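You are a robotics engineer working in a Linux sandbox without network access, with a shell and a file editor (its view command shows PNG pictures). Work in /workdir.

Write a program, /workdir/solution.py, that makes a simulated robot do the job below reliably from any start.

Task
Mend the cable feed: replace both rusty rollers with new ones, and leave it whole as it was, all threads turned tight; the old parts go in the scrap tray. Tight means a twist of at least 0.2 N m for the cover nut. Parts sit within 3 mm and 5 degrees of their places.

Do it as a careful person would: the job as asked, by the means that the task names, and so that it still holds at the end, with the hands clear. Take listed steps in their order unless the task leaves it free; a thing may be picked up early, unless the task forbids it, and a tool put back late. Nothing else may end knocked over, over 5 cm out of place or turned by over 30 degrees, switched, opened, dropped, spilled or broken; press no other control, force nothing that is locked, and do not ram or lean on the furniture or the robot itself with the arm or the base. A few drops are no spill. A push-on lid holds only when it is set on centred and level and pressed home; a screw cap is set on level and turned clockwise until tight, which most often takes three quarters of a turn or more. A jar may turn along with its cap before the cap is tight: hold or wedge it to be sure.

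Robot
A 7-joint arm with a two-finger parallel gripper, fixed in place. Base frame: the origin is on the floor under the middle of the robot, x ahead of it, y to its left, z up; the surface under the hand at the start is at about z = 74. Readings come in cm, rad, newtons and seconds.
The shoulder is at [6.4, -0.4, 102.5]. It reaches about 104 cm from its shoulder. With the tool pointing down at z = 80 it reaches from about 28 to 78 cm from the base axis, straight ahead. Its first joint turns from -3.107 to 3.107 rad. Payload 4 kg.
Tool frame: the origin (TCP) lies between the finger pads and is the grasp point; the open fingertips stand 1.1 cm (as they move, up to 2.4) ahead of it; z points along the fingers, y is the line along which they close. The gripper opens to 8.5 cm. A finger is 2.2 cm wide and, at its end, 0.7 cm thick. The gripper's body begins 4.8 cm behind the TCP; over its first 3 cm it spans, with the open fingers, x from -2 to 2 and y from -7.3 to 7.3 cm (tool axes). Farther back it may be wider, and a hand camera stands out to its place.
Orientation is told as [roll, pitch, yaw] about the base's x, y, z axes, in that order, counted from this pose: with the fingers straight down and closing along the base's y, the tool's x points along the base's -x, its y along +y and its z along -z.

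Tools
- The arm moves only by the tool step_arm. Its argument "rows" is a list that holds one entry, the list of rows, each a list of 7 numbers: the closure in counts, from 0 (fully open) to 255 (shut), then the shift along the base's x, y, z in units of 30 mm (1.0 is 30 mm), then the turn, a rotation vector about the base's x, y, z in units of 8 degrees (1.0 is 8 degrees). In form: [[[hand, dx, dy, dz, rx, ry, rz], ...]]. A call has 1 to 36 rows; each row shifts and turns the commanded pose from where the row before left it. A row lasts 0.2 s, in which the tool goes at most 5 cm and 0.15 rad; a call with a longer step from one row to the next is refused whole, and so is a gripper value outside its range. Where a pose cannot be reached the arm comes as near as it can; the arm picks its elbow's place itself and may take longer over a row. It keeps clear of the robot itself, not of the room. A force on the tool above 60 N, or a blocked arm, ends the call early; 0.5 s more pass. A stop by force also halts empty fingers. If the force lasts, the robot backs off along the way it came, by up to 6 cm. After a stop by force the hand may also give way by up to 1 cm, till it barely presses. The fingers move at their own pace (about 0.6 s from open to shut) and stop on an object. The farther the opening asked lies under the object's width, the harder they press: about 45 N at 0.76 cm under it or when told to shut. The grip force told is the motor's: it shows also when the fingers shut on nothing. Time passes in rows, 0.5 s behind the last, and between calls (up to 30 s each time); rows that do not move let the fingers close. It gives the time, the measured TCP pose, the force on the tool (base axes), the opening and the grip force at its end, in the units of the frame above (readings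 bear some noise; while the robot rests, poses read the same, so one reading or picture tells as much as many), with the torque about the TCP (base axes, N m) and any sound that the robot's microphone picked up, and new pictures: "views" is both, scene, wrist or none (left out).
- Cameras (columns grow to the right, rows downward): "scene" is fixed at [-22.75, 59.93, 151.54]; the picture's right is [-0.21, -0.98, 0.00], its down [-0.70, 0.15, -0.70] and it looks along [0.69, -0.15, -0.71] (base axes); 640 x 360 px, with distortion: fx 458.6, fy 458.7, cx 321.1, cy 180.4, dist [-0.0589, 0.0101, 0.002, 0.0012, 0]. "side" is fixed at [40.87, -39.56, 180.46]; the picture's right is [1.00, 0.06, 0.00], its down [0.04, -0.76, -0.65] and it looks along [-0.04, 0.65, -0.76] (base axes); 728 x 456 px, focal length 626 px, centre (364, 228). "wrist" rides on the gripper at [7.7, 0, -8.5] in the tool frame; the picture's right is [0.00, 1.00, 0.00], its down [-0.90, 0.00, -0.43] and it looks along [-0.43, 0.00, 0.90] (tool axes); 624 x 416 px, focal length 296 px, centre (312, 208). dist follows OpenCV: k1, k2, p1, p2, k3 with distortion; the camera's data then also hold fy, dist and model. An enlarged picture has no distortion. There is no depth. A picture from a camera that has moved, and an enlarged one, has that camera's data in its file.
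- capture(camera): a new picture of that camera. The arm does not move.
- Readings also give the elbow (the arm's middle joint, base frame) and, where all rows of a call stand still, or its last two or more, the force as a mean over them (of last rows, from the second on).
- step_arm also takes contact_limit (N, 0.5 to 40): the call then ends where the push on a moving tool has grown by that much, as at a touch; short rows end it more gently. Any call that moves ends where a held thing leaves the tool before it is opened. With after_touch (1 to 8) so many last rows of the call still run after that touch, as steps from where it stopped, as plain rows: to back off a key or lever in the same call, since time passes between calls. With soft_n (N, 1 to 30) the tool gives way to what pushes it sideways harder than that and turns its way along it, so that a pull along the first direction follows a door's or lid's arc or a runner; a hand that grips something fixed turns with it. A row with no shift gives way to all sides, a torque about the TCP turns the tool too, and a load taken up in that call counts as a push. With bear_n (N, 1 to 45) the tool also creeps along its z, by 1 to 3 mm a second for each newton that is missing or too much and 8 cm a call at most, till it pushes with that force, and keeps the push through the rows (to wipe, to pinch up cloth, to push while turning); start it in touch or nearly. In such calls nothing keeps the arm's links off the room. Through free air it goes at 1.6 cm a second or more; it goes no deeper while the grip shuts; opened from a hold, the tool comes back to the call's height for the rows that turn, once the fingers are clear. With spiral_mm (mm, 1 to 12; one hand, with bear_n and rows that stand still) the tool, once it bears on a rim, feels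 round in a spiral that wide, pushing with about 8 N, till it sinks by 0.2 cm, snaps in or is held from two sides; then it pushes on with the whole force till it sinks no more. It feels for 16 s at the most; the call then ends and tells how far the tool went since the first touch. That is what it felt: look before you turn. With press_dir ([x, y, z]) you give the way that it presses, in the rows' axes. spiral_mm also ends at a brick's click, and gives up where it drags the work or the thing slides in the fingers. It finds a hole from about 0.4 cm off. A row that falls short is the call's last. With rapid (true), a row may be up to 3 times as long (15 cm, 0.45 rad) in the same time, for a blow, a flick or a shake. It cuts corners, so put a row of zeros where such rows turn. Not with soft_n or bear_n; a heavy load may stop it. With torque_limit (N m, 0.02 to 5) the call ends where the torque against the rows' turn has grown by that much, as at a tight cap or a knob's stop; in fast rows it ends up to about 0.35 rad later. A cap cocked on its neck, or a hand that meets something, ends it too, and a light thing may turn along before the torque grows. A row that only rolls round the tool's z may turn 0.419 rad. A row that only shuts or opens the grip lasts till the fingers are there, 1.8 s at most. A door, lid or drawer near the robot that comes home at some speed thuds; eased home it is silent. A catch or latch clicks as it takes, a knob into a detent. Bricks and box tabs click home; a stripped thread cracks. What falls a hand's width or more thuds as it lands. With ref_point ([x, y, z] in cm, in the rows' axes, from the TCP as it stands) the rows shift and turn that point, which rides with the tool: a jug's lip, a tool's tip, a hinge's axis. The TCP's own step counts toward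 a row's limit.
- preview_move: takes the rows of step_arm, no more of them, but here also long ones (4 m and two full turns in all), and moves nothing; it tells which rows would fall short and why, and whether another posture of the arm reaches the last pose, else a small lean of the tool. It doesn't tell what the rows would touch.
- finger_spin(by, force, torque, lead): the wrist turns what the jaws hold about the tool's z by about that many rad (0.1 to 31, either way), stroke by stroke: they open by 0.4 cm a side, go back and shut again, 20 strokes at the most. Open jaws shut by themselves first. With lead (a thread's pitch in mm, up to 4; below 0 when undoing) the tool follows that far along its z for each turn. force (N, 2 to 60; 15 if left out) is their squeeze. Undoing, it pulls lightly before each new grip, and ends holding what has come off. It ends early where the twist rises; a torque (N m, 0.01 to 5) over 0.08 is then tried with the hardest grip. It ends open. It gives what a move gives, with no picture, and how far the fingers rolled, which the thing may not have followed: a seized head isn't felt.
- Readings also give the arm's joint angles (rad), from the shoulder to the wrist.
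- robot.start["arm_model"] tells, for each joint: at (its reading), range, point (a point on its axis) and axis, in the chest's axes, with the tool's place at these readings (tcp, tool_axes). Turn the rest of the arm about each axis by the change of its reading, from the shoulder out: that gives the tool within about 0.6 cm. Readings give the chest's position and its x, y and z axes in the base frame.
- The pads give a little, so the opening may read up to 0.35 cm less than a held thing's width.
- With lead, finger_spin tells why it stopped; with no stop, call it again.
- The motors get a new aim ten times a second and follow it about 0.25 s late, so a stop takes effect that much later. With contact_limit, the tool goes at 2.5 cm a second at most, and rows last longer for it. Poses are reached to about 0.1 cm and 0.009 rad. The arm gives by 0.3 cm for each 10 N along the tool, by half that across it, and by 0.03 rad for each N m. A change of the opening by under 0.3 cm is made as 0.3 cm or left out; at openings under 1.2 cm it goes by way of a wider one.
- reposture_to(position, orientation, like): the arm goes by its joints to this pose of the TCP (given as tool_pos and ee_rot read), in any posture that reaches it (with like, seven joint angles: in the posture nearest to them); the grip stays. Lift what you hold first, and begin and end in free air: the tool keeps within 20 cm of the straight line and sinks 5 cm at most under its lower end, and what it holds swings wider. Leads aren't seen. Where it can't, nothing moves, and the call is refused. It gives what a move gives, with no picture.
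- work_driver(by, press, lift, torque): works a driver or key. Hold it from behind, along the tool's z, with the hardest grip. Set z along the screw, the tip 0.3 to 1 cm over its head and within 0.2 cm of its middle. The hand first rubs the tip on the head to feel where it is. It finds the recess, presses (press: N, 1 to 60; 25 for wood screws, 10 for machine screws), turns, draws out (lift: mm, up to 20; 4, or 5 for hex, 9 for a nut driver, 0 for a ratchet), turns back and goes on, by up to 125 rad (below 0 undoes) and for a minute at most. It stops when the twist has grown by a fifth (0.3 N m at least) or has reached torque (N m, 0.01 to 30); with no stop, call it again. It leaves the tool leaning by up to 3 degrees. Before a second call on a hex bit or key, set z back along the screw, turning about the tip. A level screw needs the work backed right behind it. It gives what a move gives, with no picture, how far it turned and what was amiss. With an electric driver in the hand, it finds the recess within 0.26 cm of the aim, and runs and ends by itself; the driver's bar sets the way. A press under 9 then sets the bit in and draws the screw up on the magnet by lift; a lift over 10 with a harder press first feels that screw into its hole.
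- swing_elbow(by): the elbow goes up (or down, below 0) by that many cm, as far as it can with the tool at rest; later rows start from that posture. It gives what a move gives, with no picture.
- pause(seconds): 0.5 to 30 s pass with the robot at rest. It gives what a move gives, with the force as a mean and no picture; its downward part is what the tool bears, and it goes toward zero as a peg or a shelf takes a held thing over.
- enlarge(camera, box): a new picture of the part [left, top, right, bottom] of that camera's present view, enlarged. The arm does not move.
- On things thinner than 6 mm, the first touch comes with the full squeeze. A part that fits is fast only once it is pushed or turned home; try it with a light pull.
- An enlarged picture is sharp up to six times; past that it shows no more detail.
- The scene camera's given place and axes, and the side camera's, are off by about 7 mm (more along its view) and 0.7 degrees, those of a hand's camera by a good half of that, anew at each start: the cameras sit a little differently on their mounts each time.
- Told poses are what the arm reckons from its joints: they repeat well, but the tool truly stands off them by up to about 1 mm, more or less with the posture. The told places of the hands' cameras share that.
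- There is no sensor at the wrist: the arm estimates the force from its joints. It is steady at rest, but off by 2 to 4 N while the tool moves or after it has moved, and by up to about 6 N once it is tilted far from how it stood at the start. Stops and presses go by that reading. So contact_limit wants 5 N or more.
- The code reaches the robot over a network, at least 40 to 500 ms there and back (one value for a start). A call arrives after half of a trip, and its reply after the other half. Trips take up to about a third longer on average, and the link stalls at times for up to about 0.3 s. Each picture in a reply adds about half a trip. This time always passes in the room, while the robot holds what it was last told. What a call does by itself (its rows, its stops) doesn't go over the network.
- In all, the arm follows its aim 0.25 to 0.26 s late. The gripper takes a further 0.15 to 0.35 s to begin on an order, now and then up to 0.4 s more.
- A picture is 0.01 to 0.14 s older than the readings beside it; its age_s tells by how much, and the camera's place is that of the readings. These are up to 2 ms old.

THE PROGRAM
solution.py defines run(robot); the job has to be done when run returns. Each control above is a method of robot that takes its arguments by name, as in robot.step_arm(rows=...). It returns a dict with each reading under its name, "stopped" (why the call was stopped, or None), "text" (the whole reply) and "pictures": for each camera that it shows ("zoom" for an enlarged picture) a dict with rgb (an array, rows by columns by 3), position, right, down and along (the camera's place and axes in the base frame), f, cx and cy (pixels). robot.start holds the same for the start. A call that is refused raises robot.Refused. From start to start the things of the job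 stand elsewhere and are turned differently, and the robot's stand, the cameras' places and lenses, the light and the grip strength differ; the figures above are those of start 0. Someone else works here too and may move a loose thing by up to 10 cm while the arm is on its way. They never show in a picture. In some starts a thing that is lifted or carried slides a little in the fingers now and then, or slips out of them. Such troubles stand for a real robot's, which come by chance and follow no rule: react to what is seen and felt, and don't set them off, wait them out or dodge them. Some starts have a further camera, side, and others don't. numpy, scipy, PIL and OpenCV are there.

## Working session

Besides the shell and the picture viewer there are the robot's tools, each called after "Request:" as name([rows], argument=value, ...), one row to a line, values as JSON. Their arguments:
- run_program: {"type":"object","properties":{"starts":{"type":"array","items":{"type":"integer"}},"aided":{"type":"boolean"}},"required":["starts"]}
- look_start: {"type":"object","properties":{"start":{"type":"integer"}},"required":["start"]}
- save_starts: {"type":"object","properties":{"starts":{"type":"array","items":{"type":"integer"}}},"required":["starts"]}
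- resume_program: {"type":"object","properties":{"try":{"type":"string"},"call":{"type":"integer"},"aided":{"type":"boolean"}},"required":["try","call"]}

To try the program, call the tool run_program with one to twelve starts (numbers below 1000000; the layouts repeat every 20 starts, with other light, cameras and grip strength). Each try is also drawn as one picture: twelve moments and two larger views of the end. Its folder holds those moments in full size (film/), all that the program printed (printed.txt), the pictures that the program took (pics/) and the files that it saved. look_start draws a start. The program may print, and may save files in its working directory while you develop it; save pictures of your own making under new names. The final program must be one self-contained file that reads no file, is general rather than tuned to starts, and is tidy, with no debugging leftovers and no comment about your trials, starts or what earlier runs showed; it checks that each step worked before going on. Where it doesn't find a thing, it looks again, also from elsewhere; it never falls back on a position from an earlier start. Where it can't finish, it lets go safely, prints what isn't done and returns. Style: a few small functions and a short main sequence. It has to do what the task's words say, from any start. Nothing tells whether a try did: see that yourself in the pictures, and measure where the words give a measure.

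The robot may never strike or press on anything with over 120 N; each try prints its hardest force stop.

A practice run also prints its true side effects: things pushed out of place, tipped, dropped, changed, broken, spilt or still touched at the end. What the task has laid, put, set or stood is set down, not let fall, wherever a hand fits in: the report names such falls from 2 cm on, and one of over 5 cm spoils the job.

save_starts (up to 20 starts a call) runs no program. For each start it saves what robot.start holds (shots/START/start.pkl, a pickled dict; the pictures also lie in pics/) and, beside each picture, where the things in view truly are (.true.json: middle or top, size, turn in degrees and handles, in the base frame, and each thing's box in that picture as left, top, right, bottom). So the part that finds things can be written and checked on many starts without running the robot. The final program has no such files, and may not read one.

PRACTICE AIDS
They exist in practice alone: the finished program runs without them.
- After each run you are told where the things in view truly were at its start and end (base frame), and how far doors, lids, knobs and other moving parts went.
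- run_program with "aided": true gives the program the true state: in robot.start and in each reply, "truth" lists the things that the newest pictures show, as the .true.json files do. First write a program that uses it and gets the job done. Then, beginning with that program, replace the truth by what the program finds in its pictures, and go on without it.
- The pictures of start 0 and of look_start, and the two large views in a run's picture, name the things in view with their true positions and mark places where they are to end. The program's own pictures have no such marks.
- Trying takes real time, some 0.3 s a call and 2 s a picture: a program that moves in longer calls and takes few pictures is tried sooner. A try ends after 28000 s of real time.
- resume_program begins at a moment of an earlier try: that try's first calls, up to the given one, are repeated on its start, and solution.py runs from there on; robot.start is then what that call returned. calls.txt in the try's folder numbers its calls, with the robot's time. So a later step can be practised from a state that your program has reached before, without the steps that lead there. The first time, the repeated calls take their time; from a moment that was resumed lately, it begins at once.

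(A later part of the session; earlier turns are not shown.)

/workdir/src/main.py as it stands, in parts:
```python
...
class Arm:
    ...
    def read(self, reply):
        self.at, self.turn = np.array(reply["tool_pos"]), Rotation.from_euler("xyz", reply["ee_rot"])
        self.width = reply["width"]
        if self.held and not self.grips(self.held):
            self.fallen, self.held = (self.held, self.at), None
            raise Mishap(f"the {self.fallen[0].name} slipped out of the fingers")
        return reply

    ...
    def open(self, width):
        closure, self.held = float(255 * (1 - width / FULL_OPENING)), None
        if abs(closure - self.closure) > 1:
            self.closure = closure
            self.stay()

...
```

Request:
run_program(starts=[200,221,242,263,284,305,326,347,368,389,410,431], aided=true)

```text
start 200: the program ran to its end; ended at 830 s after 416 calls; force stops 0; side effects: none; picture: runs/031_start200/film.png
truly, at the start (base frame, cm): feed roller middle [39.5, 30.9, 74.8], turned 49.0 degrees; feed roller middle [28.5, 73.2, 74.8], turned -127.0 degrees; feed cover middle [38.5, 45.6, 80.9], turned -45.0 degrees; cover nut middle [34.9, 49.3, 80.9], turned -45.0 degrees; cover nut middle [42.2, 41.9, 80.9], turned -45.0 degrees; rusty roller middle [36.5, 46.2, 78.2], turned -45.0 degrees; rusty roller middle [39.1, 43.5, 78.2], turned -45.0 degrees; scrap top [54.6, 30.5, 74.4], turned -37.0 degrees
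truly, at the end (base frame, cm): feed roller middle [40.0, 47.1, 78.2], turned -45.0 degrees; feed roller middle [39.0, 43.5, 78.2], turned 101.0 degrees; feed roller middle [36.5, 46.1, 78.2], turned -116.0 degrees; feed cover middle [38.5, 45.7, 80.9], turned -45.0 degrees; cover nut middle [42.2, 41.9, 80.9], turned -158.0 degrees; cover nut middle [34.9, 49.3, 80.9], turned -150.0 degrees; rusty roller middle [56.2, 32.5, 75.2], turned 23.0 degrees; rusty roller middle [53.0, 28.6, 75.2], turned -98.0 degrees; scrap top [54.6, 30.5, 74.4], turned -37.0 degrees; leaflet middle [55.8, 55.7, 87.3], turned -45.0 degrees; scrap tray middle [54.6, 30.5, 75.4], turned -37.0 degrees
830 The feed is mended.

start 221: the program ran to its end; ended at 1049 s after 455 calls; force stops 0; side effects: none; picture: runs/031_start221/film.png
truly, at the start (base frame, cm): feed roller middle [47.1, 40.1, 78.2], turned -45.0 degrees; feed roller middle [57.4, 33.2, 74.8], turned -162.0 degrees; feed roller middle [24.8, 48.4, 74.8], turned 0.0 degrees; feed cover middle [45.6, 38.5, 80.9], turned -45.0 degrees; cover nut middle [41.9, 42.2, 80.9], turned -45.0 degrees; cover nut middle [49.3, 34.9, 80.9], turned -45.0 degrees; rusty roller middle [43.5, 39.1, 78.2], turned -45.0 degrees; rusty roller middle [46.2, 36.5, 78.2], turned -45.0 degrees; scrap top [60.1, 17.8, 74.4], turned -32.0 degrees; scrap tray middle [60.1, 17.8, 75.4], turned -32.0 degrees; leaflet middle [59.6, 52.2, 87.3], turned -46.0 degrees
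truly, at the end (base frame, cm): feed roller middle [47.1, 40.1, 78.2], turned -45.0 degrees; feed roller middle [43.5, 39.1, 78.2], turned 2.0 degrees; feed roller middle [46.2, 36.4, 78.2], turned 51.0 degrees; feed cover middle [45.6, 38.6, 80.9], turned -45.0 degrees; cover nut middle [49.3, 34.9, 80.9], turned -27.0 degrees; cover nut middle [41.9, 42.2, 80.9], turned -139.0 degrees; rusty roller middle [58.8, 15.8, 75.2], turned 26.0 degrees; rusty roller middle [61.4, 20.0, 75.2], turned -92.0 degrees; scrap top [60.1, 17.8, 74.4], turned -32.0 degrees; leaflet middle [59.6, 52.2, 87.3], turned -46.0 degrees; scrap tray middle [60.1, 17.8, 75.4], turned -32.0 degrees
171 take off a nut: the nut slipped out of the fingers
1049 The feed is mended.

start 242: the program ran to its end; ended at 914 s after 388 calls; force stops 0; side effects: none; picture: runs/031_start242/film.png
truly, at the start (base frame, cm): feed roller middle [50.7, 29.5, 78.2], turned -45.0 degrees; feed roller middle [31.2, 34.9, 74.8], turned 72.0 degrees; feed roller middle [40.0, 36.8, 74.8], turned -128.0 degrees; feed cover middle [49.1, 27.9, 80.9], turned -45.0 degrees; cover nut middle [45.5, 31.6, 80.9], turned -45.0 degrees; cover nut middle [52.8, 24.3, 80.9], turned -45.0 degrees; rusty roller middle [47.1, 28.5, 78.2], turned -45.0 degrees; rusty roller middle [49.7, 25.9, 78.2], turned -45.0 degrees; scrap top [60.2, 12.7, 74.4], turned -44.0 degrees; scrap tray middle [60.2, 12.7, 75.4], turned -44.0 degrees; leaflet middle [64.0, 40.8, 87.3], turned -47.0 degrees
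truly, at the end (base frame, cm): feed roller middle [50.7, 29.5, 78.2], turned -45.0 degrees; feed roller middle [49.7, 25.8, 78.2], turned 120.0 degrees; feed roller middle [47.1, 28.5, 78.2], turned 110.0 degrees; feed cover middle [49.1, 28.0, 80.9], turned -45.0 degrees; cover nut middle [52.8, 24.3, 80.9], turned -142.0 degrees; cover nut middle [45.5, 31.6, 80.9], turned -124.0 degrees; rusty roller middle [58.6, 11.0, 75.2], turned 15.0 degrees; rusty roller middle [62.0, 14.6, 75.2], turned -104.0 degrees; scrap top [60.2, 12.7, 74.4], turned -44.0 degrees; leaflet middle [64.0, 40.8, 87.3], turned -47.0 degrees; scrap tray middle [60.2, 12.7, 75.4], turned -44.0 degrees
914 The feed is mended.

start 263: the program ran to its end; ended at 955 s after 408 calls; force stops 0; side effects: none; picture: runs/031_start263/film.png
truly, at the start (base frame, cm): feed roller middle [40.1, 33.0, 78.2], turned -45.0 degrees; feed roller middle [25.8, 56.0, 74.8], turned -173.0 degrees; feed roller middle [26.6, 27.8, 74.8], turned 102.0 degrees; feed cover middle [38.5, 31.5, 80.9], turned -45.0 degrees; cover nut middle [34.9, 35.1, 80.9], turned -45.0 degrees; cover nut middle [42.2, 27.8, 80.9], turned -45.0 degrees; rusty roller middle [36.5, 32.0, 78.2], turned -45.0 degrees; rusty roller middle [39.1, 29.4, 78.2], turned -45.0 degrees; scrap top [49.6, 9.5, 74.4], turned -29.0 degrees; leaflet middle [52.6, 45.5, 87.3], turned -45.0 degrees; scrap tray middle [49.6, 9.5, 75.4], turned -29.0 degrees
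truly, at the end (base frame, cm): feed roller middle [40.1, 33.0, 78.2], turned -45.0 degrees; feed roller middle [39.1, 29.4, 78.2], turned -15.0 degrees; feed roller middle [36.5, 32.0, 78.2], turned 35.0 degrees; feed cover middle [38.5, 31.5, 80.9], turned -45.0 degrees; cover nut middle [42.2, 27.8, 80.9], turned -145.0 degrees; cover nut middle [34.9, 35.1, 80.9], turned -141.0 degrees; rusty roller middle [48.4, 7.3, 75.2], turned 27.0 degrees; rusty roller middle [50.8, 11.7, 75.2], turned -86.0 degrees; scrap top [49.6, 9.5, 74.4], turned -29.0 degrees; leaflet middle [52.6, 45.5, 87.3], turned -45.0 degrees; scrap tray middle [49.6, 9.5, 75.4], turned -29.0 degrees
955 The feed is mended.

start 284: the program ran to its end; ended at 1038 s after 405 calls; force stops 0; side effects: none; picture: runs/031_start284/film.png
truly, at the start (base frame, cm): feed roller middle [37.8, 64.4, 74.8], turned -72.0 degrees; feed roller middle [27.6, 59.1, 74.8], turned -69.0 degrees; feed cover middle [45.6, 52.7, 80.9], turned -45.0 degrees; cover nut middle [41.9, 56.4, 80.9], turned -45.0 degrees; cover nut middle [49.3, 49.0, 80.9], turned -45.0 degrees; rusty roller middle [43.5, 53.2, 78.2], turned -45.0 degrees; rusty roller middle [46.2, 50.6, 78.2], turned -45.0 degrees; scrap top [59.0, 30.2, 74.4], turned -35.0 degrees; scrap tray middle [59.0, 30.2, 75.4], turned -35.0 degrees
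truly, at the end (base frame, cm): feed roller middle [47.1, 54.2, 78.2], turned -45.0 degrees; feed roller middle [43.5, 53.3, 78.2], turned 166.0 degrees; feed roller middle [46.1, 50.6, 78.2], turned -10.0 degrees; feed cover middle [45.6, 52.7, 80.9], turned -45.0 degrees; cover nut middle [49.3, 49.0, 80.9], turned -161.0 degrees; cover nut middle [41.9, 56.4, 80.9], turned 106.0 degrees; rusty roller middle [57.7, 28.2, 75.2], turned 23.0 degrees; rusty roller middle [60.5, 32.4, 75.2], turned -94.0 degrees; scrap top [59.0, 30.2, 74.4], turned -35.0 degrees; leaflet middle [59.6, 66.7, 87.3], turned -45.0 degrees; scrap tray middle [59.0, 30.2, 75.4], turned -35.0 degrees
1038 The feed is mended.

start 305: the program ran to its end; ended at 882 s after 394 calls; force stops 0; side effects: none; picture: runs/031_start305/film.png
truly, at the start (base frame, cm): feed roller middle [51.1, 52.5, 74.8], turned 57.0 degrees; feed roller middle [37.5, 56.5, 74.8], turned 155.0 degrees; feed cover middle [56.2, 42.1, 80.9], turned -45.0 degrees; cover nut middle [52.5, 45.7, 80.9], turned -45.0 degrees; cover nut middle [59.9, 38.4, 80.9], turned -45.0 degrees; rusty roller middle [54.1, 42.6, 78.2], turned -45.0 degrees; rusty roller middle [56.8, 40.0, 78.2], turned -45.0 degrees; scrap top [67.4, 28.4, 74.4], turned -61.0 degrees
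truly, at the end (base frame, cm): feed roller middle [57.7, 43.6, 78.2], turned -45.0 degrees; feed roller middle [54.2, 42.6, 78.2], turned 131.0 degrees; feed roller middle [56.7, 40.0, 78.2], turned -162.0 degrees; feed cover middle [56.2, 42.1, 80.9], turned -46.0 degrees; cover nut middle [59.9, 38.4, 80.9], turned -155.0 degrees; cover nut middle [52.5, 45.7, 80.9], turned -136.0 degrees; rusty roller middle [65.3, 27.2, 75.2], turned -1.0 degrees; rusty roller middle [69.7, 29.7, 75.2], turned -120.0 degrees; scrap top [67.4, 28.4, 74.4], turned -61.0 degrees; leaflet middle [67.1, 58.7, 87.3], turned -47.0 degrees; scrap tray middle [67.4, 28.4, 75.4], turned -61.0 degrees
882 The feed is mended.

start 326: the program ran to its end; ended at 829 s after 400 calls; force stops 0; side effects: none; picture: runs/031_start326/film.png
truly, at the start (base frame, cm): feed roller middle [54.2, 33.0, 78.2], turned -45.0 degrees; feed roller middle [35.4, 43.1, 74.8], turned -144.0 degrees; feed roller middle [29.6, 40.2, 74.8], turned 66.0 degrees; feed cover middle [52.7, 31.5, 80.9], turned -45.0 degrees; cover nut middle [49.0, 35.2, 80.9], turned -45.0 degrees; cover nut middle [56.4, 27.8, 80.9], turned -45.0 degrees; rusty roller middle [50.6, 32.0, 78.2], turned -45.0 degrees; rusty roller middle [53.2, 29.4, 78.2], turned -45.0 degrees; scrap top [63.7, 10.1, 74.4], turned -48.0 degrees
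truly, at the end (base frame, cm): feed roller middle [54.2, 33.0, 78.2], turned -45.0 degrees; feed roller middle [50.6, 32.0, 78.2], turned 146.0 degrees; feed roller middle [53.2, 29.4, 78.2], turned 110.0 degrees; feed cover middle [52.7, 31.5, 80.9], turned -45.0 degrees; cover nut middle [56.4, 27.8, 80.9], turned -139.0 degrees; cover nut middle [49.0, 35.2, 80.9], turned -130.0 degrees; rusty roller middle [62.0, 8.5, 75.2], turned 11.0 degrees; rusty roller middle [65.6, 11.7, 75.2], turned -106.0 degrees; scrap top [63.7, 10.1, 74.4], turned -48.0 degrees; leaflet middle [66.2, 46.1, 87.3], turned -44.0 degrees; scrap tray middle [63.7, 10.1, 75.4], turned -48.0 degrees
829 The feed is mended.

start 347: the program ran to its end; ended at 793 s after 408 calls; force stops 0; side effects: none; picture: runs/031_start347/film.png
truly, at the start (base frame, cm): feed roller middle [45.4, 24.0, 74.8], turned 118.0 degrees; feed roller middle [34.8, 27.7, 74.8], turned 109.0 degrees; feed cover middle [42.1, 35.0, 80.9], turned -45.0 degrees; cover nut middle [38.4, 38.7, 80.9], turned -45.0 degrees; cover nut middle [45.7, 31.3, 80.9], turned -45.0 degrees; rusty roller middle [40.0, 35.6, 78.2], turned -45.0 degrees; rusty roller middle [42.6, 32.9, 78.2], turned -45.0 degrees; scrap top [59.2, 15.6, 74.4], turned -31.0 degrees
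truly, at the end (base frame, cm): feed roller middle [43.6, 36.5, 78.2], turned -45.0 degrees; feed roller middle [40.0, 35.5, 78.2], turned 34.0 degrees; feed roller middle [42.6, 33.0, 78.2], turned 169.0 degrees; feed cover middle [42.1, 35.1, 80.9], turned -45.0 degrees; cover nut middle [45.7, 31.3, 80.9], turned -150.0 degrees; cover nut middle [38.4, 38.7, 80.9], turned -137.0 degrees; rusty roller middle [60.5, 17.8, 75.2], turned 26.0 degrees; rusty roller middle [58.0, 13.6, 75.2], turned -89.0 degrees; scrap top [59.2, 15.6, 74.4], turned -31.0 degrees; leaflet middle [56.1, 49.1, 87.3], turned -45.0 degrees; scrap tray middle [59.2, 15.6, 75.4], turned -31.0 degrees
793 The feed is mended.

start 368: the program ran to its end; ended at 830 s after 402 calls; force stops 0; side effects: none; picture: runs/031_start368/film.png
truly, at the start (base frame, cm): feed roller middle [47.1, 33.0, 78.2], turned -45.0 degrees; feed roller middle [30.2, 34.2, 74.8], turned 176.0 degrees; feed roller middle [60.3, 23.6, 74.8], turned -12.0 degrees; feed cover middle [45.6, 31.5, 80.9], turned -45.0 degrees; cover nut middle [41.9, 35.2, 80.9], turned -45.0 degrees; cover nut middle [49.3, 27.8, 80.9], turned -45.0 degrees; rusty roller middle [43.5, 32.0, 78.2], turned -45.0 degrees; rusty roller middle [46.2, 29.4, 78.2], turned -45.0 degrees; scrap top [65.6, 11.2, 74.4], turned -37.0 degrees; scrap tray middle [65.6, 11.2, 75.4], turned -37.0 degrees; leaflet middle [58.6, 45.7, 87.3], turned -46.0 degrees
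truly, at the end (base frame, cm): feed roller middle [47.1, 33.0, 78.2], turned -45.0 degrees; feed roller middle [43.5, 32.0, 78.2], turned 107.0 degrees; feed roller middle [46.2, 29.4, 78.2], turned -161.0 degrees; feed cover middle [45.6, 31.4, 80.9], turned -45.0 degrees; cover nut middle [49.3, 27.8, 80.9], turned -143.0 degrees; cover nut middle [41.9, 35.2, 80.9], turned -126.0 degrees; rusty roller middle [64.1, 9.3, 75.2], turned 22.0 degrees; rusty roller middle [67.2, 13.4, 75.2], turned -96.0 degrees; scrap top [65.6, 11.2, 74.4], turned -37.0 degrees; leaflet middle [58.6, 45.7, 87.3], turned -46.0 degrees; scrap tray middle [65.6, 11.2, 75.4], turned -37.0 degrees
830 The feed is mended.

start 389: the program ran to its end; ended at 936 s after 401 calls; force stops 0; side effects: none; picture: runs/031_start389/film.png
truly, at the start (base frame, cm): feed roller middle [33.1, 34.2, 74.8], turned -80.0 degrees; feed roller middle [31.4, 50.1, 74.8], turned -24.0 degrees; feed cover middle [42.1, 35.0, 80.9], turned -45.0 degrees; cover nut middle [38.4, 38.7, 80.9], turned -45.0 degrees; cover nut middle [45.7, 31.3, 80.9], turned -45.0 degrees; rusty roller middle [40.0, 35.6, 78.2], turned -45.0 degrees; rusty roller middle [42.6, 32.9, 78.2], turned -45.0 degrees; scrap top [57.1, 19.1, 74.4], turned -28.0 degrees; scrap tray middle [57.1, 19.1, 75.4], turned -28.0 degrees; leaflet middle [62.4, 42.6, 87.3], turned -46.0 degrees
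truly, at the end (base frame, cm): feed roller middle [43.6, 36.5, 78.2], turned -45.0 degrees; feed roller middle [39.9, 35.6, 78.2], turned -146.0 degrees; feed roller middle [42.7, 32.9, 78.2], turned 16.0 degrees; feed cover middle [42.1, 35.1, 80.9], turned -45.0 degrees; cover nut middle [45.7, 31.3, 80.9], turned -149.0 degrees; cover nut middle [38.4, 38.7, 80.9], turned -142.0 degrees; rusty roller middle [55.9, 17.0, 75.2], turned 30.0 degrees; rusty roller middle [58.3, 21.4, 75.2], turned -87.0 degrees; scrap top [57.1, 19.1, 74.4], turned -28.0 degrees; leaflet middle [62.4, 42.6, 87.3], turned -46.0 degrees; scrap tray middle [57.1, 19.1, 75.4], turned -28.0 degrees
936 The feed is mended.

start 410: the program ran to its end; ended at 854 s after 402 calls; force stops 0; side effects: none; picture: runs/031_start410/film.png
truly, at the start (base frame, cm): feed roller middle [54.2, 40.1, 78.2], turned -45.0 degrees; feed roller middle [52.1, 49.3, 74.8], turned 131.0 degrees; feed roller middle [60.7, 39.5, 74.8], turned 67.0 degrees; feed cover middle [52.7, 38.5, 80.9], turned -45.0 degrees; cover nut middle [49.0, 42.2, 80.9], turned -45.0 degrees; cover nut middle [56.4, 34.9, 80.9], turned -45.0 degrees; rusty roller middle [50.6, 39.1, 78.2], turned -45.0 degrees; rusty roller middle [53.2, 36.5, 78.2], turned -45.0 degrees; scrap top [66.1, 18.7, 74.4], turned -63.0 degrees
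truly, at the end (base frame, cm): feed roller middle [54.2, 40.1, 78.2], turned -45.0 degrees; feed roller middle [50.6, 39.1, 78.2], turned -140.0 degrees; feed roller middle [53.2, 36.5, 78.2], turned -74.0 degrees; feed cover middle [52.7, 38.6, 80.9], turned -45.0 degrees; cover nut middle [56.4, 34.9, 80.9], turned -143.0 degrees; cover nut middle [49.0, 42.2, 80.9], turned -134.0 degrees; rusty roller middle [68.5, 19.8, 75.2], turned -5.0 degrees; rusty roller middle [64.0, 17.7, 75.2], turned -123.0 degrees; scrap top [66.1, 18.7, 74.4], turned -63.0 degrees; leaflet middle [66.1, 53.7, 87.3], turned -45.0 degrees; scrap tray middle [66.1, 18.7, 75.4], turned -63.0 degrees
854 The feed is mended.

start 431: the program ran to its end; ended at 919 s after 413 calls; force stops 0; side effects: none; picture: runs/031_start431/film.png
truly, at the start (base frame, cm): feed roller middle [40.1, 40.1, 78.2], turned -45.0 degrees; feed roller middle [33.7, 26.6, 74.8], turned 162.0 degrees; feed roller middle [26.5, 52.4, 74.8], turned -134.0 degrees; feed cover middle [38.5, 38.5, 80.9], turned -45.0 degrees; cover nut middle [34.9, 42.2, 80.9], turned -45.0 degrees; cover nut middle [42.2, 34.9, 80.9], turned -45.0 degrees; rusty roller middle [36.5, 39.1, 78.2], turned -45.0 degrees; rusty roller middle [39.1, 36.5, 78.2], turned -45.0 degrees; scrap top [59.8, 18.5, 74.4], turned -35.0 degrees; scrap tray middle [59.8, 18.5, 75.4], turned -35.0 degrees
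truly, at the end (base frame, cm): feed roller middle [40.1, 40.1, 78.2], turned -45.0 degrees; feed roller middle [36.5, 39.1, 78.2], turned 107.0 degrees; feed roller middle [39.1, 36.4, 78.2], turned 10.0 degrees; feed cover middle [38.6, 38.5, 80.9], turned -45.0 degrees; cover nut middle [42.2, 34.9, 80.9], turned -160.0 degrees; cover nut middle [34.9, 42.2, 80.9], turned -145.0 degrees; rusty roller middle [58.4, 16.6, 75.2], turned 24.0 degrees; rusty roller middle [61.3, 20.7, 75.2], turned -90.0 degrees; scrap top [59.8, 18.5, 74.4], turned -35.0 degrees; leaflet middle [50.7, 53.5, 87.3], turned -44.0 degrees; scrap tray middle [59.8, 18.5, 75.4], turned -35.0 degrees
919 The feed is mended.
```

```bash
cd /workdir && cp src/main.py solution.py && awk 'length>120' solution.py | wc -l && wc -l solution.py && python3 -c "import ast;ast.parse(open('solution.py').read())" && sed -n 1,400p solution.py
```

```text
0
1062 solution.py
"""Mends the cable feed: both rusty rollers go to the scrap tray and new ones take their places.

Lengths are in cm and angles in degrees, in the base frame. Every part shows concentric rings on
its top; the wrist camera finds them on the bench, on the feed and between the fingers.
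"""
from collections import namedtuple
from functools import partial
from itertools import combinations, product

import cv2
import numpy as np
from scipy import ndimage
from scipy.optimize import least_squares
from scipy.spatial.transform import Rotation

UP = np.array([0.0, 0.0, 1.0])
LEVEL = Rotation.identity()
TRIES = 6

# The robot.
SHOULDER = np.array([6.0, 0.0, 102.5])
ARM_REACH, HAND_LENGTH, FULL_OPENING = 71.5, 31.3, 8.5
FINGER_ROW = 230
FINGER_OUTLINE = np.array([(x, y, 0) for x in (-1.1, 1.1) for y in (-4.5, -3, -1.5, 1.5, 3, 4.5)])
HAND_OUTLINE = np.array([(-10, -3, 0), (-10, 3, 0), (-2, -7, 0), (-2, 7, 0), (2, -7, 0), (2, 7, 0)])

# The bench and the feed. Heights count from the bench; the feed's u axis runs through its studs.
ROUGH_BENCH_Z = 74.0
CARRY_HEIGHT, TRAVEL_HEIGHT, SURVEY_HEIGHT = 7.5, 13.0, 28.0
PLATE_HEIGHT, BODY_HEIGHT, ROLLER_HEIGHT, STUD_HEIGHT, COVER_HEIGHT = 0.7, 3.3, 5.1, 7.68, 8.4
PLATE_HALF_SIZE, STUD_U = np.array([8.8, 4.5]), 5.2
THREAD_PITCH, THREAD_LENGTH, STROKE = 0.1, 0.6, 280
TIGHT_TORQUE = 0.45
TRAY_SIZE, TRAY_RIM, TRAY_FLOOR = np.array([14.0, 11.0]), 2.8, 0.4


class Mishap(Exception):
    """A step did not go as it should."""


# ---------------------------------------------------------------- colours and parts

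def tint(colours):
    """Redness and yellowness, both regardless of brightness."""
    logs = np.log(colours + 4)
    return logs[..., 0] - logs[..., 1], logs[..., 1] - logs[..., 2]


def tinted(redness, yellowness):
    """A test for colours whose tint lies within the two ranges."""
    def test(colours):
        red, yellow = tint(colours)
        return (redness[0] < red) & (red < redness[1]) & (yellowness[0] < yellow) & (yellow < yellowness[1])
    return test


is_yellow = tinted((-0.1, 0.4), (0.33, 9))
is_red = tinted((0.8, 9), (-9, 0.45))
is_rust = tinted((0.28, 1.0), (-0.1, 0.8))
is_green = tinted((-9, -0.25), (0, 9))
is_grey = tinted((-0.25, 0.16), (-0.3, 0.18))


def is_wood(colours):
    red, yellow = tint(colours)
    return (red + yellow > 0.24) & (red < 0.38) & (yellow < 0.62)


# grip: the TCP over the part's top; depth: how far the part slides down into its seat;
# rings: what shows from above, as (sideways shift, height over the top, radius);
# circles: the edges all round the part, as (height over the middle, radius); colour holds within band.
Part = namedtuple("Part", "name height width grip depth rings circles colour band")
NUT = Part("nut", height=1.5, width=2.46, grip=1.15, depth=0.9, colour=is_yellow, band=(0.45, 1.0),
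           rings=((0, 0, 0.34), (0, 0, 1.163)),
           circles=((0.75, 0.34), (0.75, 1.2), (-0.15, 1.22), (-0.75, 0.62), (-0.75, 0.38)))
UPTURNED_NUT = NUT._replace(rings=((0, 0, 0.62),))
ROLLER = Part("new roller", height=1.7, width=3.15, grip=0.95, depth=1.9, colour=is_grey, band=(0.55, 1.45),
              rings=((0, 0, 0.757), (0, 0, 1.178)), circles=tuple(product((-0.85, 0.85), (0.757, 1.178, 1.57))))
ROLLER_HUB, ROLLER_SEAL = (0.5, 0.72), (0.85, 1.1)
RUSTY = ROLLER._replace(name="rusty roller", colour=is_rust, band=(1.25, 1.5))
STUD_HOLES = tuple((u, *ring) for u in (-STUD_U, STUD_U) for ring in ((-2.36, 0.34), (-2.25, 0.45)))
COVER = Part("cover", height=3.0, width=3.0, grip=0.45, depth=2.3, colour=is_grey, band=(1.3, 2.3),
             rings=((0, 0, 1.18), (0, 0, 1.41), (0, -0.09, 1.5), *STUD_HOLES), circles=())


# ---------------------------------------------------------------- geometry

def yawed(angle):
    return Rotation.from_euler("z", angle, degrees=True)


def pitched(angle):
    """Leans the hand about the line along which it closes; the camera rises with the angle."""
    return Rotation.from_euler("y", angle, degrees=True)


def heading(vector):
    return np.degrees(np.arctan2(vector[1], vector[0]))


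def nearest_angle(angle, to, period=360):
    return to + (angle - to + period / 2) % period - period / 2


def apart(a, b):
    """Horizontal distance."""
    return np.linalg.norm((a - b)[..., :2], axis=-1)


def unit(vectors):
    return vectors / np.linalg.norm(vectors, axis=-1, keepdims=True)


def at_height(point, z):
    return np.array([point[0], point[1], z])


def lean(turn):
    return np.degrees(np.arccos(np.clip(turn.apply(UP)[2], -1, 1)))


def easy_yaw(point):
    """The yaw that puts the wrist joint in the middle of its range."""
    return heading(point - SHOULDER) - 180


def upright(point, yaw):
    """The hand's orientation: straight down, or leaning outward where the point is too far for that."""
    rise = point[2] + HAND_LENGTH - SHOULDER[2]
    missing = apart(point, SHOULDER) - np.sqrt(ARM_REACH ** 2 - rise ** 2)
    axis = yawed(easy_yaw(point)).apply([0, 1, 0])
    return Rotation.from_rotvec(axis * np.arcsin(np.clip(missing / HAND_LENGTH, 0, 0.6))) * yawed(yaw)


def plane_grid(centre, half, step, turn=LEVEL):
    ticks = np.arange(-round(half / step), round(half / step) + 1) * step
    return centre + np.stack(np.meshgrid(ticks, ticks, [0.0]), axis=-1)[:, :, 0] @ turn.as_matrix().T


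# ---------------------------------------------------------------- pictures

class View:
    """A picture together with the pose of its camera."""

    def __init__(self, picture, position, axes):
        self.rgb = picture["rgb"].astype(np.float32)
        self.position, self.axes = position, axes
        self.focal, self.centre = picture["f"], np.array([picture["cx"], picture["cy"]]) - 0.5

    def pixels(self, points):
        local = (points - self.position) @ self.axes
        return local[..., :2] / np.maximum(local[..., 2:], 1e-3) * self.focal + self.centre

    def colours(self, grid):
        """The colours seen at a grid of points; NaN outside the picture."""
        pixels = self.pixels(grid).astype(np.float32)
        return cv2.remap(self.rgb, pixels, None, cv2.INTER_LINEAR, borderValue=(np.nan,) * 3)

    def sample(self, field, points):
        """The values at the points of a field that is laid over the picture; 0 outside it."""
        return ndimage.map_coordinates(field.T, np.moveaxis(self.pixels(points), -1, 0), order=0)

    def hide(self, part, top):
        """Blanks out a standing part, so that it is not taken for another."""
        rim = yawed(np.arange(0, 360, 30)[:, None]).apply([part.width / 2 + 0.25, 0, 0])
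        corners = self.pixels(top + np.r_[rim, rim - part.height * UP]).astype(np.int32)
        cv2.fillConvexPoly(self.rgb, cv2.convexHull(corners), (np.nan,) * 3)


def told_pose(picture):
    return np.array(picture["position"]), np.array([picture[axis] for axis in ("right", "down", "along")]).T


def correlate(image, kernel):
    return cv2.filter2D(np.float32(image), -1, kernel, borderType=cv2.BORDER_CONSTANT)


def edge_field(colours):
    """Complex numbers whose angle is twice that of an edge's normal, and whose size is near 1 on a clear edge."""
    image = cv2.GaussianBlur(np.log(colours + 10), (0, 0), 0.8)
    slope = np.nan_to_num(cv2.Sobel(image, -1, 1, 0) + 1j * cv2.Sobel(image, -1, 0, 1)) / 8
    return (slope ** 2).sum(2) / ((abs(slope) ** 2).sum(2) + 0.03 ** 2)


def ring_score(colours, radii, step):
    """For each cell of a grid, how well edges run round it at all of the radii (1 at best)."""
    edges, scores = edge_field(colours), []
    offset = plane_grid(0, max(radii) + 2 * step, step) @ [1, 1j, 0]
    for radius in radii:
        weight = np.exp(-((abs(offset) - radius) / step) ** 2)
        kernel = np.exp(2j * np.angle(offset)) * weight / weight.sum()
        scores.append(correlate(edges.real, kernel.real) + correlate(edges.imag, kernel.imag))
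    return np.min(scores, axis=0)


def band_mean(values, band, step):
    """For each cell of a grid, the mean of the values that lie round it between two radii."""
    distance = apart(plane_grid(0, band[1], step), 0)
    inside = (band[0] < distance) & (distance < band[1])
    return correlate(values, inside / inside.sum())


def shows_seal(colours, step):
    """Where a dark grey seal runs round a brighter hub. That tells a roller from a nut and from the cover's boss."""
    light = np.log(np.nan_to_num(colours[..., 0]) + 4)
    darker = band_mean(light, ROLLER_SEAL, step) < band_mean(light, ROLLER_HUB, step)
    return darker & (band_mean(is_yellow(colours), ROLLER_SEAL, step) < 0.4)


def spot(view, part, around, reach):
    """The tops of such parts seen at the height of a point and within reach of it, the nearest first."""
    step = 0.06 if reach < 10 else 0.1
    grid = plane_grid(around, reach + 2.5, step)
    colours = view.colours(grid)
    score = ring_score(colours, [radius for *_, radius in part.rings[:2]], step)
    peaks = (score > 0.5) & (score == ndimage.maximum_filter(score, 21)) & (apart(grid, around) <= reach)
    peaks &= band_mean(part.colour(colours), part.band, step) > 0.55
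    if part in (ROLLER, RUSTY):
        peaks &= shows_seal(colours, step)
    return sorted(grid[peaks], key=partial(apart, around))


def cover_turn(view, top, turn):
    """Of the cover's two possible orientations the one nearer to turn, found from its stud holes."""
    shift, height, radius = COVER.rings[-1]
    grid = plane_grid(top + turn.apply(height * UP), 6.6, 0.06, turn)
    score = ndimage.gaussian_filter(ring_score(view.colours(grid), [radius], 0.06), 2)
    angles = np.radians(np.arange(-90, 90, 0.5))
    holes = np.array([np.cos(angles), -np.sin(angles)]) * shift / 0.06
    match = sum(ndimage.map_coordinates(score, len(score) // 2 + side * holes, order=1) for side in (-1, 1))
    return turn * Rotation.from_rotvec(angles[match.argmax()] * UP), match.max()


def fit_rings(view, part, top, turn, slack):
    """Refines a part's pose on the edges of its rings. slack: how freely it shifts (3) and turns (3)."""
    angle = np.tile(np.linspace(0, 2 * np.pi, 60, endpoint=False), len(part.rings))
    outward = np.c_[np.cos(angle), np.sin(angle), 0 * angle]
    shift, height, radius = np.repeat(part.rings, 60, axis=0).T
    middle = np.c_[0 * shift, shift, height]

    def pose(change):
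        return top + (change * slack)[:3], turn * Rotation.from_rotvec((change * slack)[3:], degrees=True)

    def misfit(change, rays):
        origin, axes = pose(change)
        eye, rays = axes.inv().apply(view.position - origin), axes.inv().apply(rays)
        hits = eye + rays[:, None] * ((height[::60] - eye[2]) / rays[:, 2:])[..., None]
        return np.r_[abs(np.linalg.norm(hits - middle[::60], axis=2) - radius[::60]).min(1), 0.01 * change]

    change = np.zeros(6)
    for reach in (0.2, 0.12, 0.08):
        origin, axes = pose(change)
        spokes = middle[:, None] + outward[:, None] * (radius[:, None] + np.linspace(-reach, reach, 41))[..., None]
        spokes = origin + spokes @ axes.as_matrix().T
        slope = ndimage.gaussian_filter1d(np.sqrt(view.colours(spokes)), 0.3 / reach, axis=1, order=1)
        edges = spokes[np.arange(len(spokes)), np.nan_to_num(np.linalg.norm(slope, axis=2)).argmax(1)]
        fit = least_squares(misfit, change, args=(edges - view.position,), loss="cauchy", f_scale=0.02)
        change = fit.x
    return *pose(change), np.mean(np.exp(-(fit.fun[:-6] / 0.025) ** 2))


def standing_pose(view, part, top, yaw):
    """The exact top and yaw of a part that stands level at about this place."""
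    turn = cover_turn(view, top, yawed(yaw))[0] if part is COVER else yawed(yaw)
    top, turn, _ = fit_rings(view, part, top, turn, (0.5, 0.5, 0, 0, 0, 5 * (part is COVER)))
    return top, heading(turn.apply([1, 0, 0]))


def leaning_pose(view, part, middles, turn, leans, slack):
    """The top and turn of a part near one of the middles, leaning by about one of leans, and how well they fit."""
    matches = []
    for middle, plane in product(middles, turn * Rotation.from_rotvec(leans, degrees=True)):
        grid = plane_grid(middle, 3.3, 0.07, plane)
        score = ring_score(view.colours(grid), [radius for *_, radius in part.rings[:2]], 0.07)
        top = grid.reshape(-1, 3)[score.argmax()]
        plane, holes = cover_turn(view, top, plane) if part is COVER else (plane, 0)
        matches.append((score.max() + holes, top, plane))
    fits = [fit_rings(view, part, top, plane, (*slack, 5 * (part is COVER)))
            for _, top, plane in sorted(matches, key=lambda match: -match[0])[:8]]
    return max(fits, key=lambda fit: fit[2] - 0.003 * lean(turn.inv() * fit[1]))


def outline(part, middles, axes, eye):
    """Yields the edges that a part shows in each of its poses, as points, their directions and their weights."""
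    sight, angles = unit(eye - middles), np.radians(np.arange(15, 360, 30))[:, None]
    side, facing = unit(np.cross(axes, sight)), (axes * sight).sum(2)
    outward = np.cross(side, axes) * np.cos(angles) + side * np.sin(angles)
    rims = [height for height, radius in part.circles if radius > 0.45 * part.width]
    for height, radius in part.circles:
        shown = (np.sign(height) * facing > 0.25) | (radius > 0.45 * part.width) & (np.cos(angles.T) > 0)
        yield middles + height * axes + radius * outward, np.cross(axes, outward), np.sqrt(radius) * shown
    for flank in (-part.width / 2, part.width / 2):
        points = middles + flank * side + np.linspace(*rims, 5)[1:-1, None] * axes
        yield points, axes, np.full(3, 0.8 * np.ptp(rims)) * (1 - facing ** 2)


def outline_score(view, part, poses, blur):
    """For each pose, how much of the part's outline lies on edges: 0.2 or more for a true match."""
    edges, total, weights = ndimage.gaussian_filter(edge_field(view.rgb), blur), 0, 0
    for points, directions, weight in outline(part, poses[:, None, :3], poses[:, None, 3:], view.position):
        tangent = np.angle((view.pixels(points + 0.01 * directions) - view.pixels(points)) @ [1, 1j])
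        match = -(view.sample(edges, points) * np.exp(-2j * tangent)).real
        total, weights = total + (weight * (match - 0.3)).sum(1), weights + weight.sum(1)
    return total / np.sqrt(30 * weights)


def lying_pose(views, part, low, high, possible):
    """The middle, axis and score of a part that lies anyhow in a box, by a random search among possible poses."""
    random = np.random.default_rng(0)
    middles = random.uniform(low, high, (2_000_000, 3))
    masks = [cv2.blur(np.float32(part.colour(view.rgb) & ~is_wood(view.rgb)), (15, 15)) for view in views]
    middles = middles[np.median([view.sample(mask, middles) for view, mask in zip(views, masks)], axis=0) > 0.4]
    poses = np.c_[middles, random.normal(size=middles.shape)]
    for spread, keep in zip(np.geomspace(0.25, 0.02, 10), np.geomspace(3000, 30, 10).astype(int)):
        poses[:, 3:] = unit(poses[:, 3:])
        poses = poses[possible(poses[:, :3], poses[:, 3:])][:60_000]
        if not len(poses):
            return None, None, 0
        scores = np.mean([outline_score(view, part, poses, 0.8 + 7 * spread) for view in views], axis=0)
        best = poses[np.argsort(-scores)[:keep]]
        poses = np.concatenate([best] + [random.normal(best, spread) for _ in range(5)])
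    return best[0, :3], best[0, 3:], scores.max()


def stud_tip(view, nut_top):
    """The middle of the steel stud in a yellow nut, which is all that holds blue there."""
    grid = plane_grid(nut_top, 0.6, 0.02)
    blue = np.nan_to_num(view.colours(grid)[..., 2]) * (apart(grid, nut_top) < 0.6)
    weight = np.maximum(blue - (blue.max() + np.median(blue)) / 2, 0) ** 0.5 + 1e-9
    return np.average(grid.reshape(-1, 3), axis=0, weights=weight.ravel())


def red_bearing(start):
    """The direction from the shoulder in which the first pictures show red, the feed's colour."""
    grid = plane_grid(at_height(SHOULDER, ROUGH_BENCH_Z + 3), 80, 0.5)
    red = np.concatenate([grid[is_red(View(picture, *told_pose(picture)).colours(grid))]
                          for picture in start["pictures"].values()])
    return heading((np.median(red, axis=0) if len(red) else np.array(start["tool_pos"])) - SHOULDER)


# ---------------------------------------------------------------- the arm

class Arm:
    """The robot with its hand camera. Moves start from the measured pose, so errors do not add up."""

    def __init__(self, robot):
        self.robot, self.closure, self.held, self.fallen = robot, 0.0, None, None
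        self.read(robot.start)
        position, axes = told_pose(robot.start["pictures"]["wrist"])
        self.mount = self.turn.inv().apply(position - self.at), self.turn.inv() * Rotation.from_matrix(axes)

    def read(self, reply):
        self.at, self.turn = np.array(reply["tool_pos"]), Rotation.from_euler("xyz", reply["ee_rot"])
        self.width = reply["width"]
        if self.held and not self.grips(self.held):
            self.fallen, self.held = (self.held, self.at), None
            raise Mishap(f"the {self.fallen[0].name} slipped out of the fingers")
        return reply

    def grips(self, part):
        return abs(self.width - part.width) < 0.25

    @property
    def yaw(self):
        return self.angles(self.at, self.turn)[2]

    @staticmethod
    def angles(at, turn):
        roll, pitch, yaw = turn.as_euler("xyz", degrees=True)
        return np.array([roll, pitch, nearest_angle(yaw, easy_yaw(at))])

    def follow(self, poses, **options):
        """Goes through the poses, one row each. Tells whether a limit among the options stopped it."""
        rows, at, turn = [], self.at, self.turn
        for next_at, next_turn in poses:
            shift, spin = np.round(next_at - at, 2), np.round((next_turn * turn.inv()).as_rotvec(), 3)
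            at, turn = at + shift, Rotation.from_rotvec(spin) * turn
            rows.append(np.r_[self.closure, shift / 3, np.degrees(spin) / 8].tolist())
        for first in range(0, len(rows), 36):
            reply = self.read(self.robot.step_arm(rows=[rows[first:first + 36]], **options))
            if reply["stopped"] and options:
                return True
            if reply["stopped"] or "out of reach" in reply["text"]:
                raise Mishap("the arm could not follow its path")
        return False

    def move(self, at, turn=None, pace=4.0, **options):
        turn = self.turn if turn is None else turn
        first, last = self.angles(self.at, self.turn), self.angles(at, turn)
        count = int(max(np.linalg.norm(at - self.at) / pace, np.linalg.norm(last - first) / 7.5)) + 1
        turns = Rotation.from_euler("xyz", np.linspace(first, last, count + 1)[1:], degrees=True)
        return self.follow(zip(np.linspace(self.at, at, count + 1)[1:], turns), **options)

    def go(self, at, yaw):
        self.move(at, upright(at, yaw))

    def feel(self, at, turn=None):
        """Moves slowly and tells whether it met something. The force reading is rough, so it takes two stops."""
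        return all(self.move(at, turn, pace=0.25, contact_limit=7) for _ in range(2))
```

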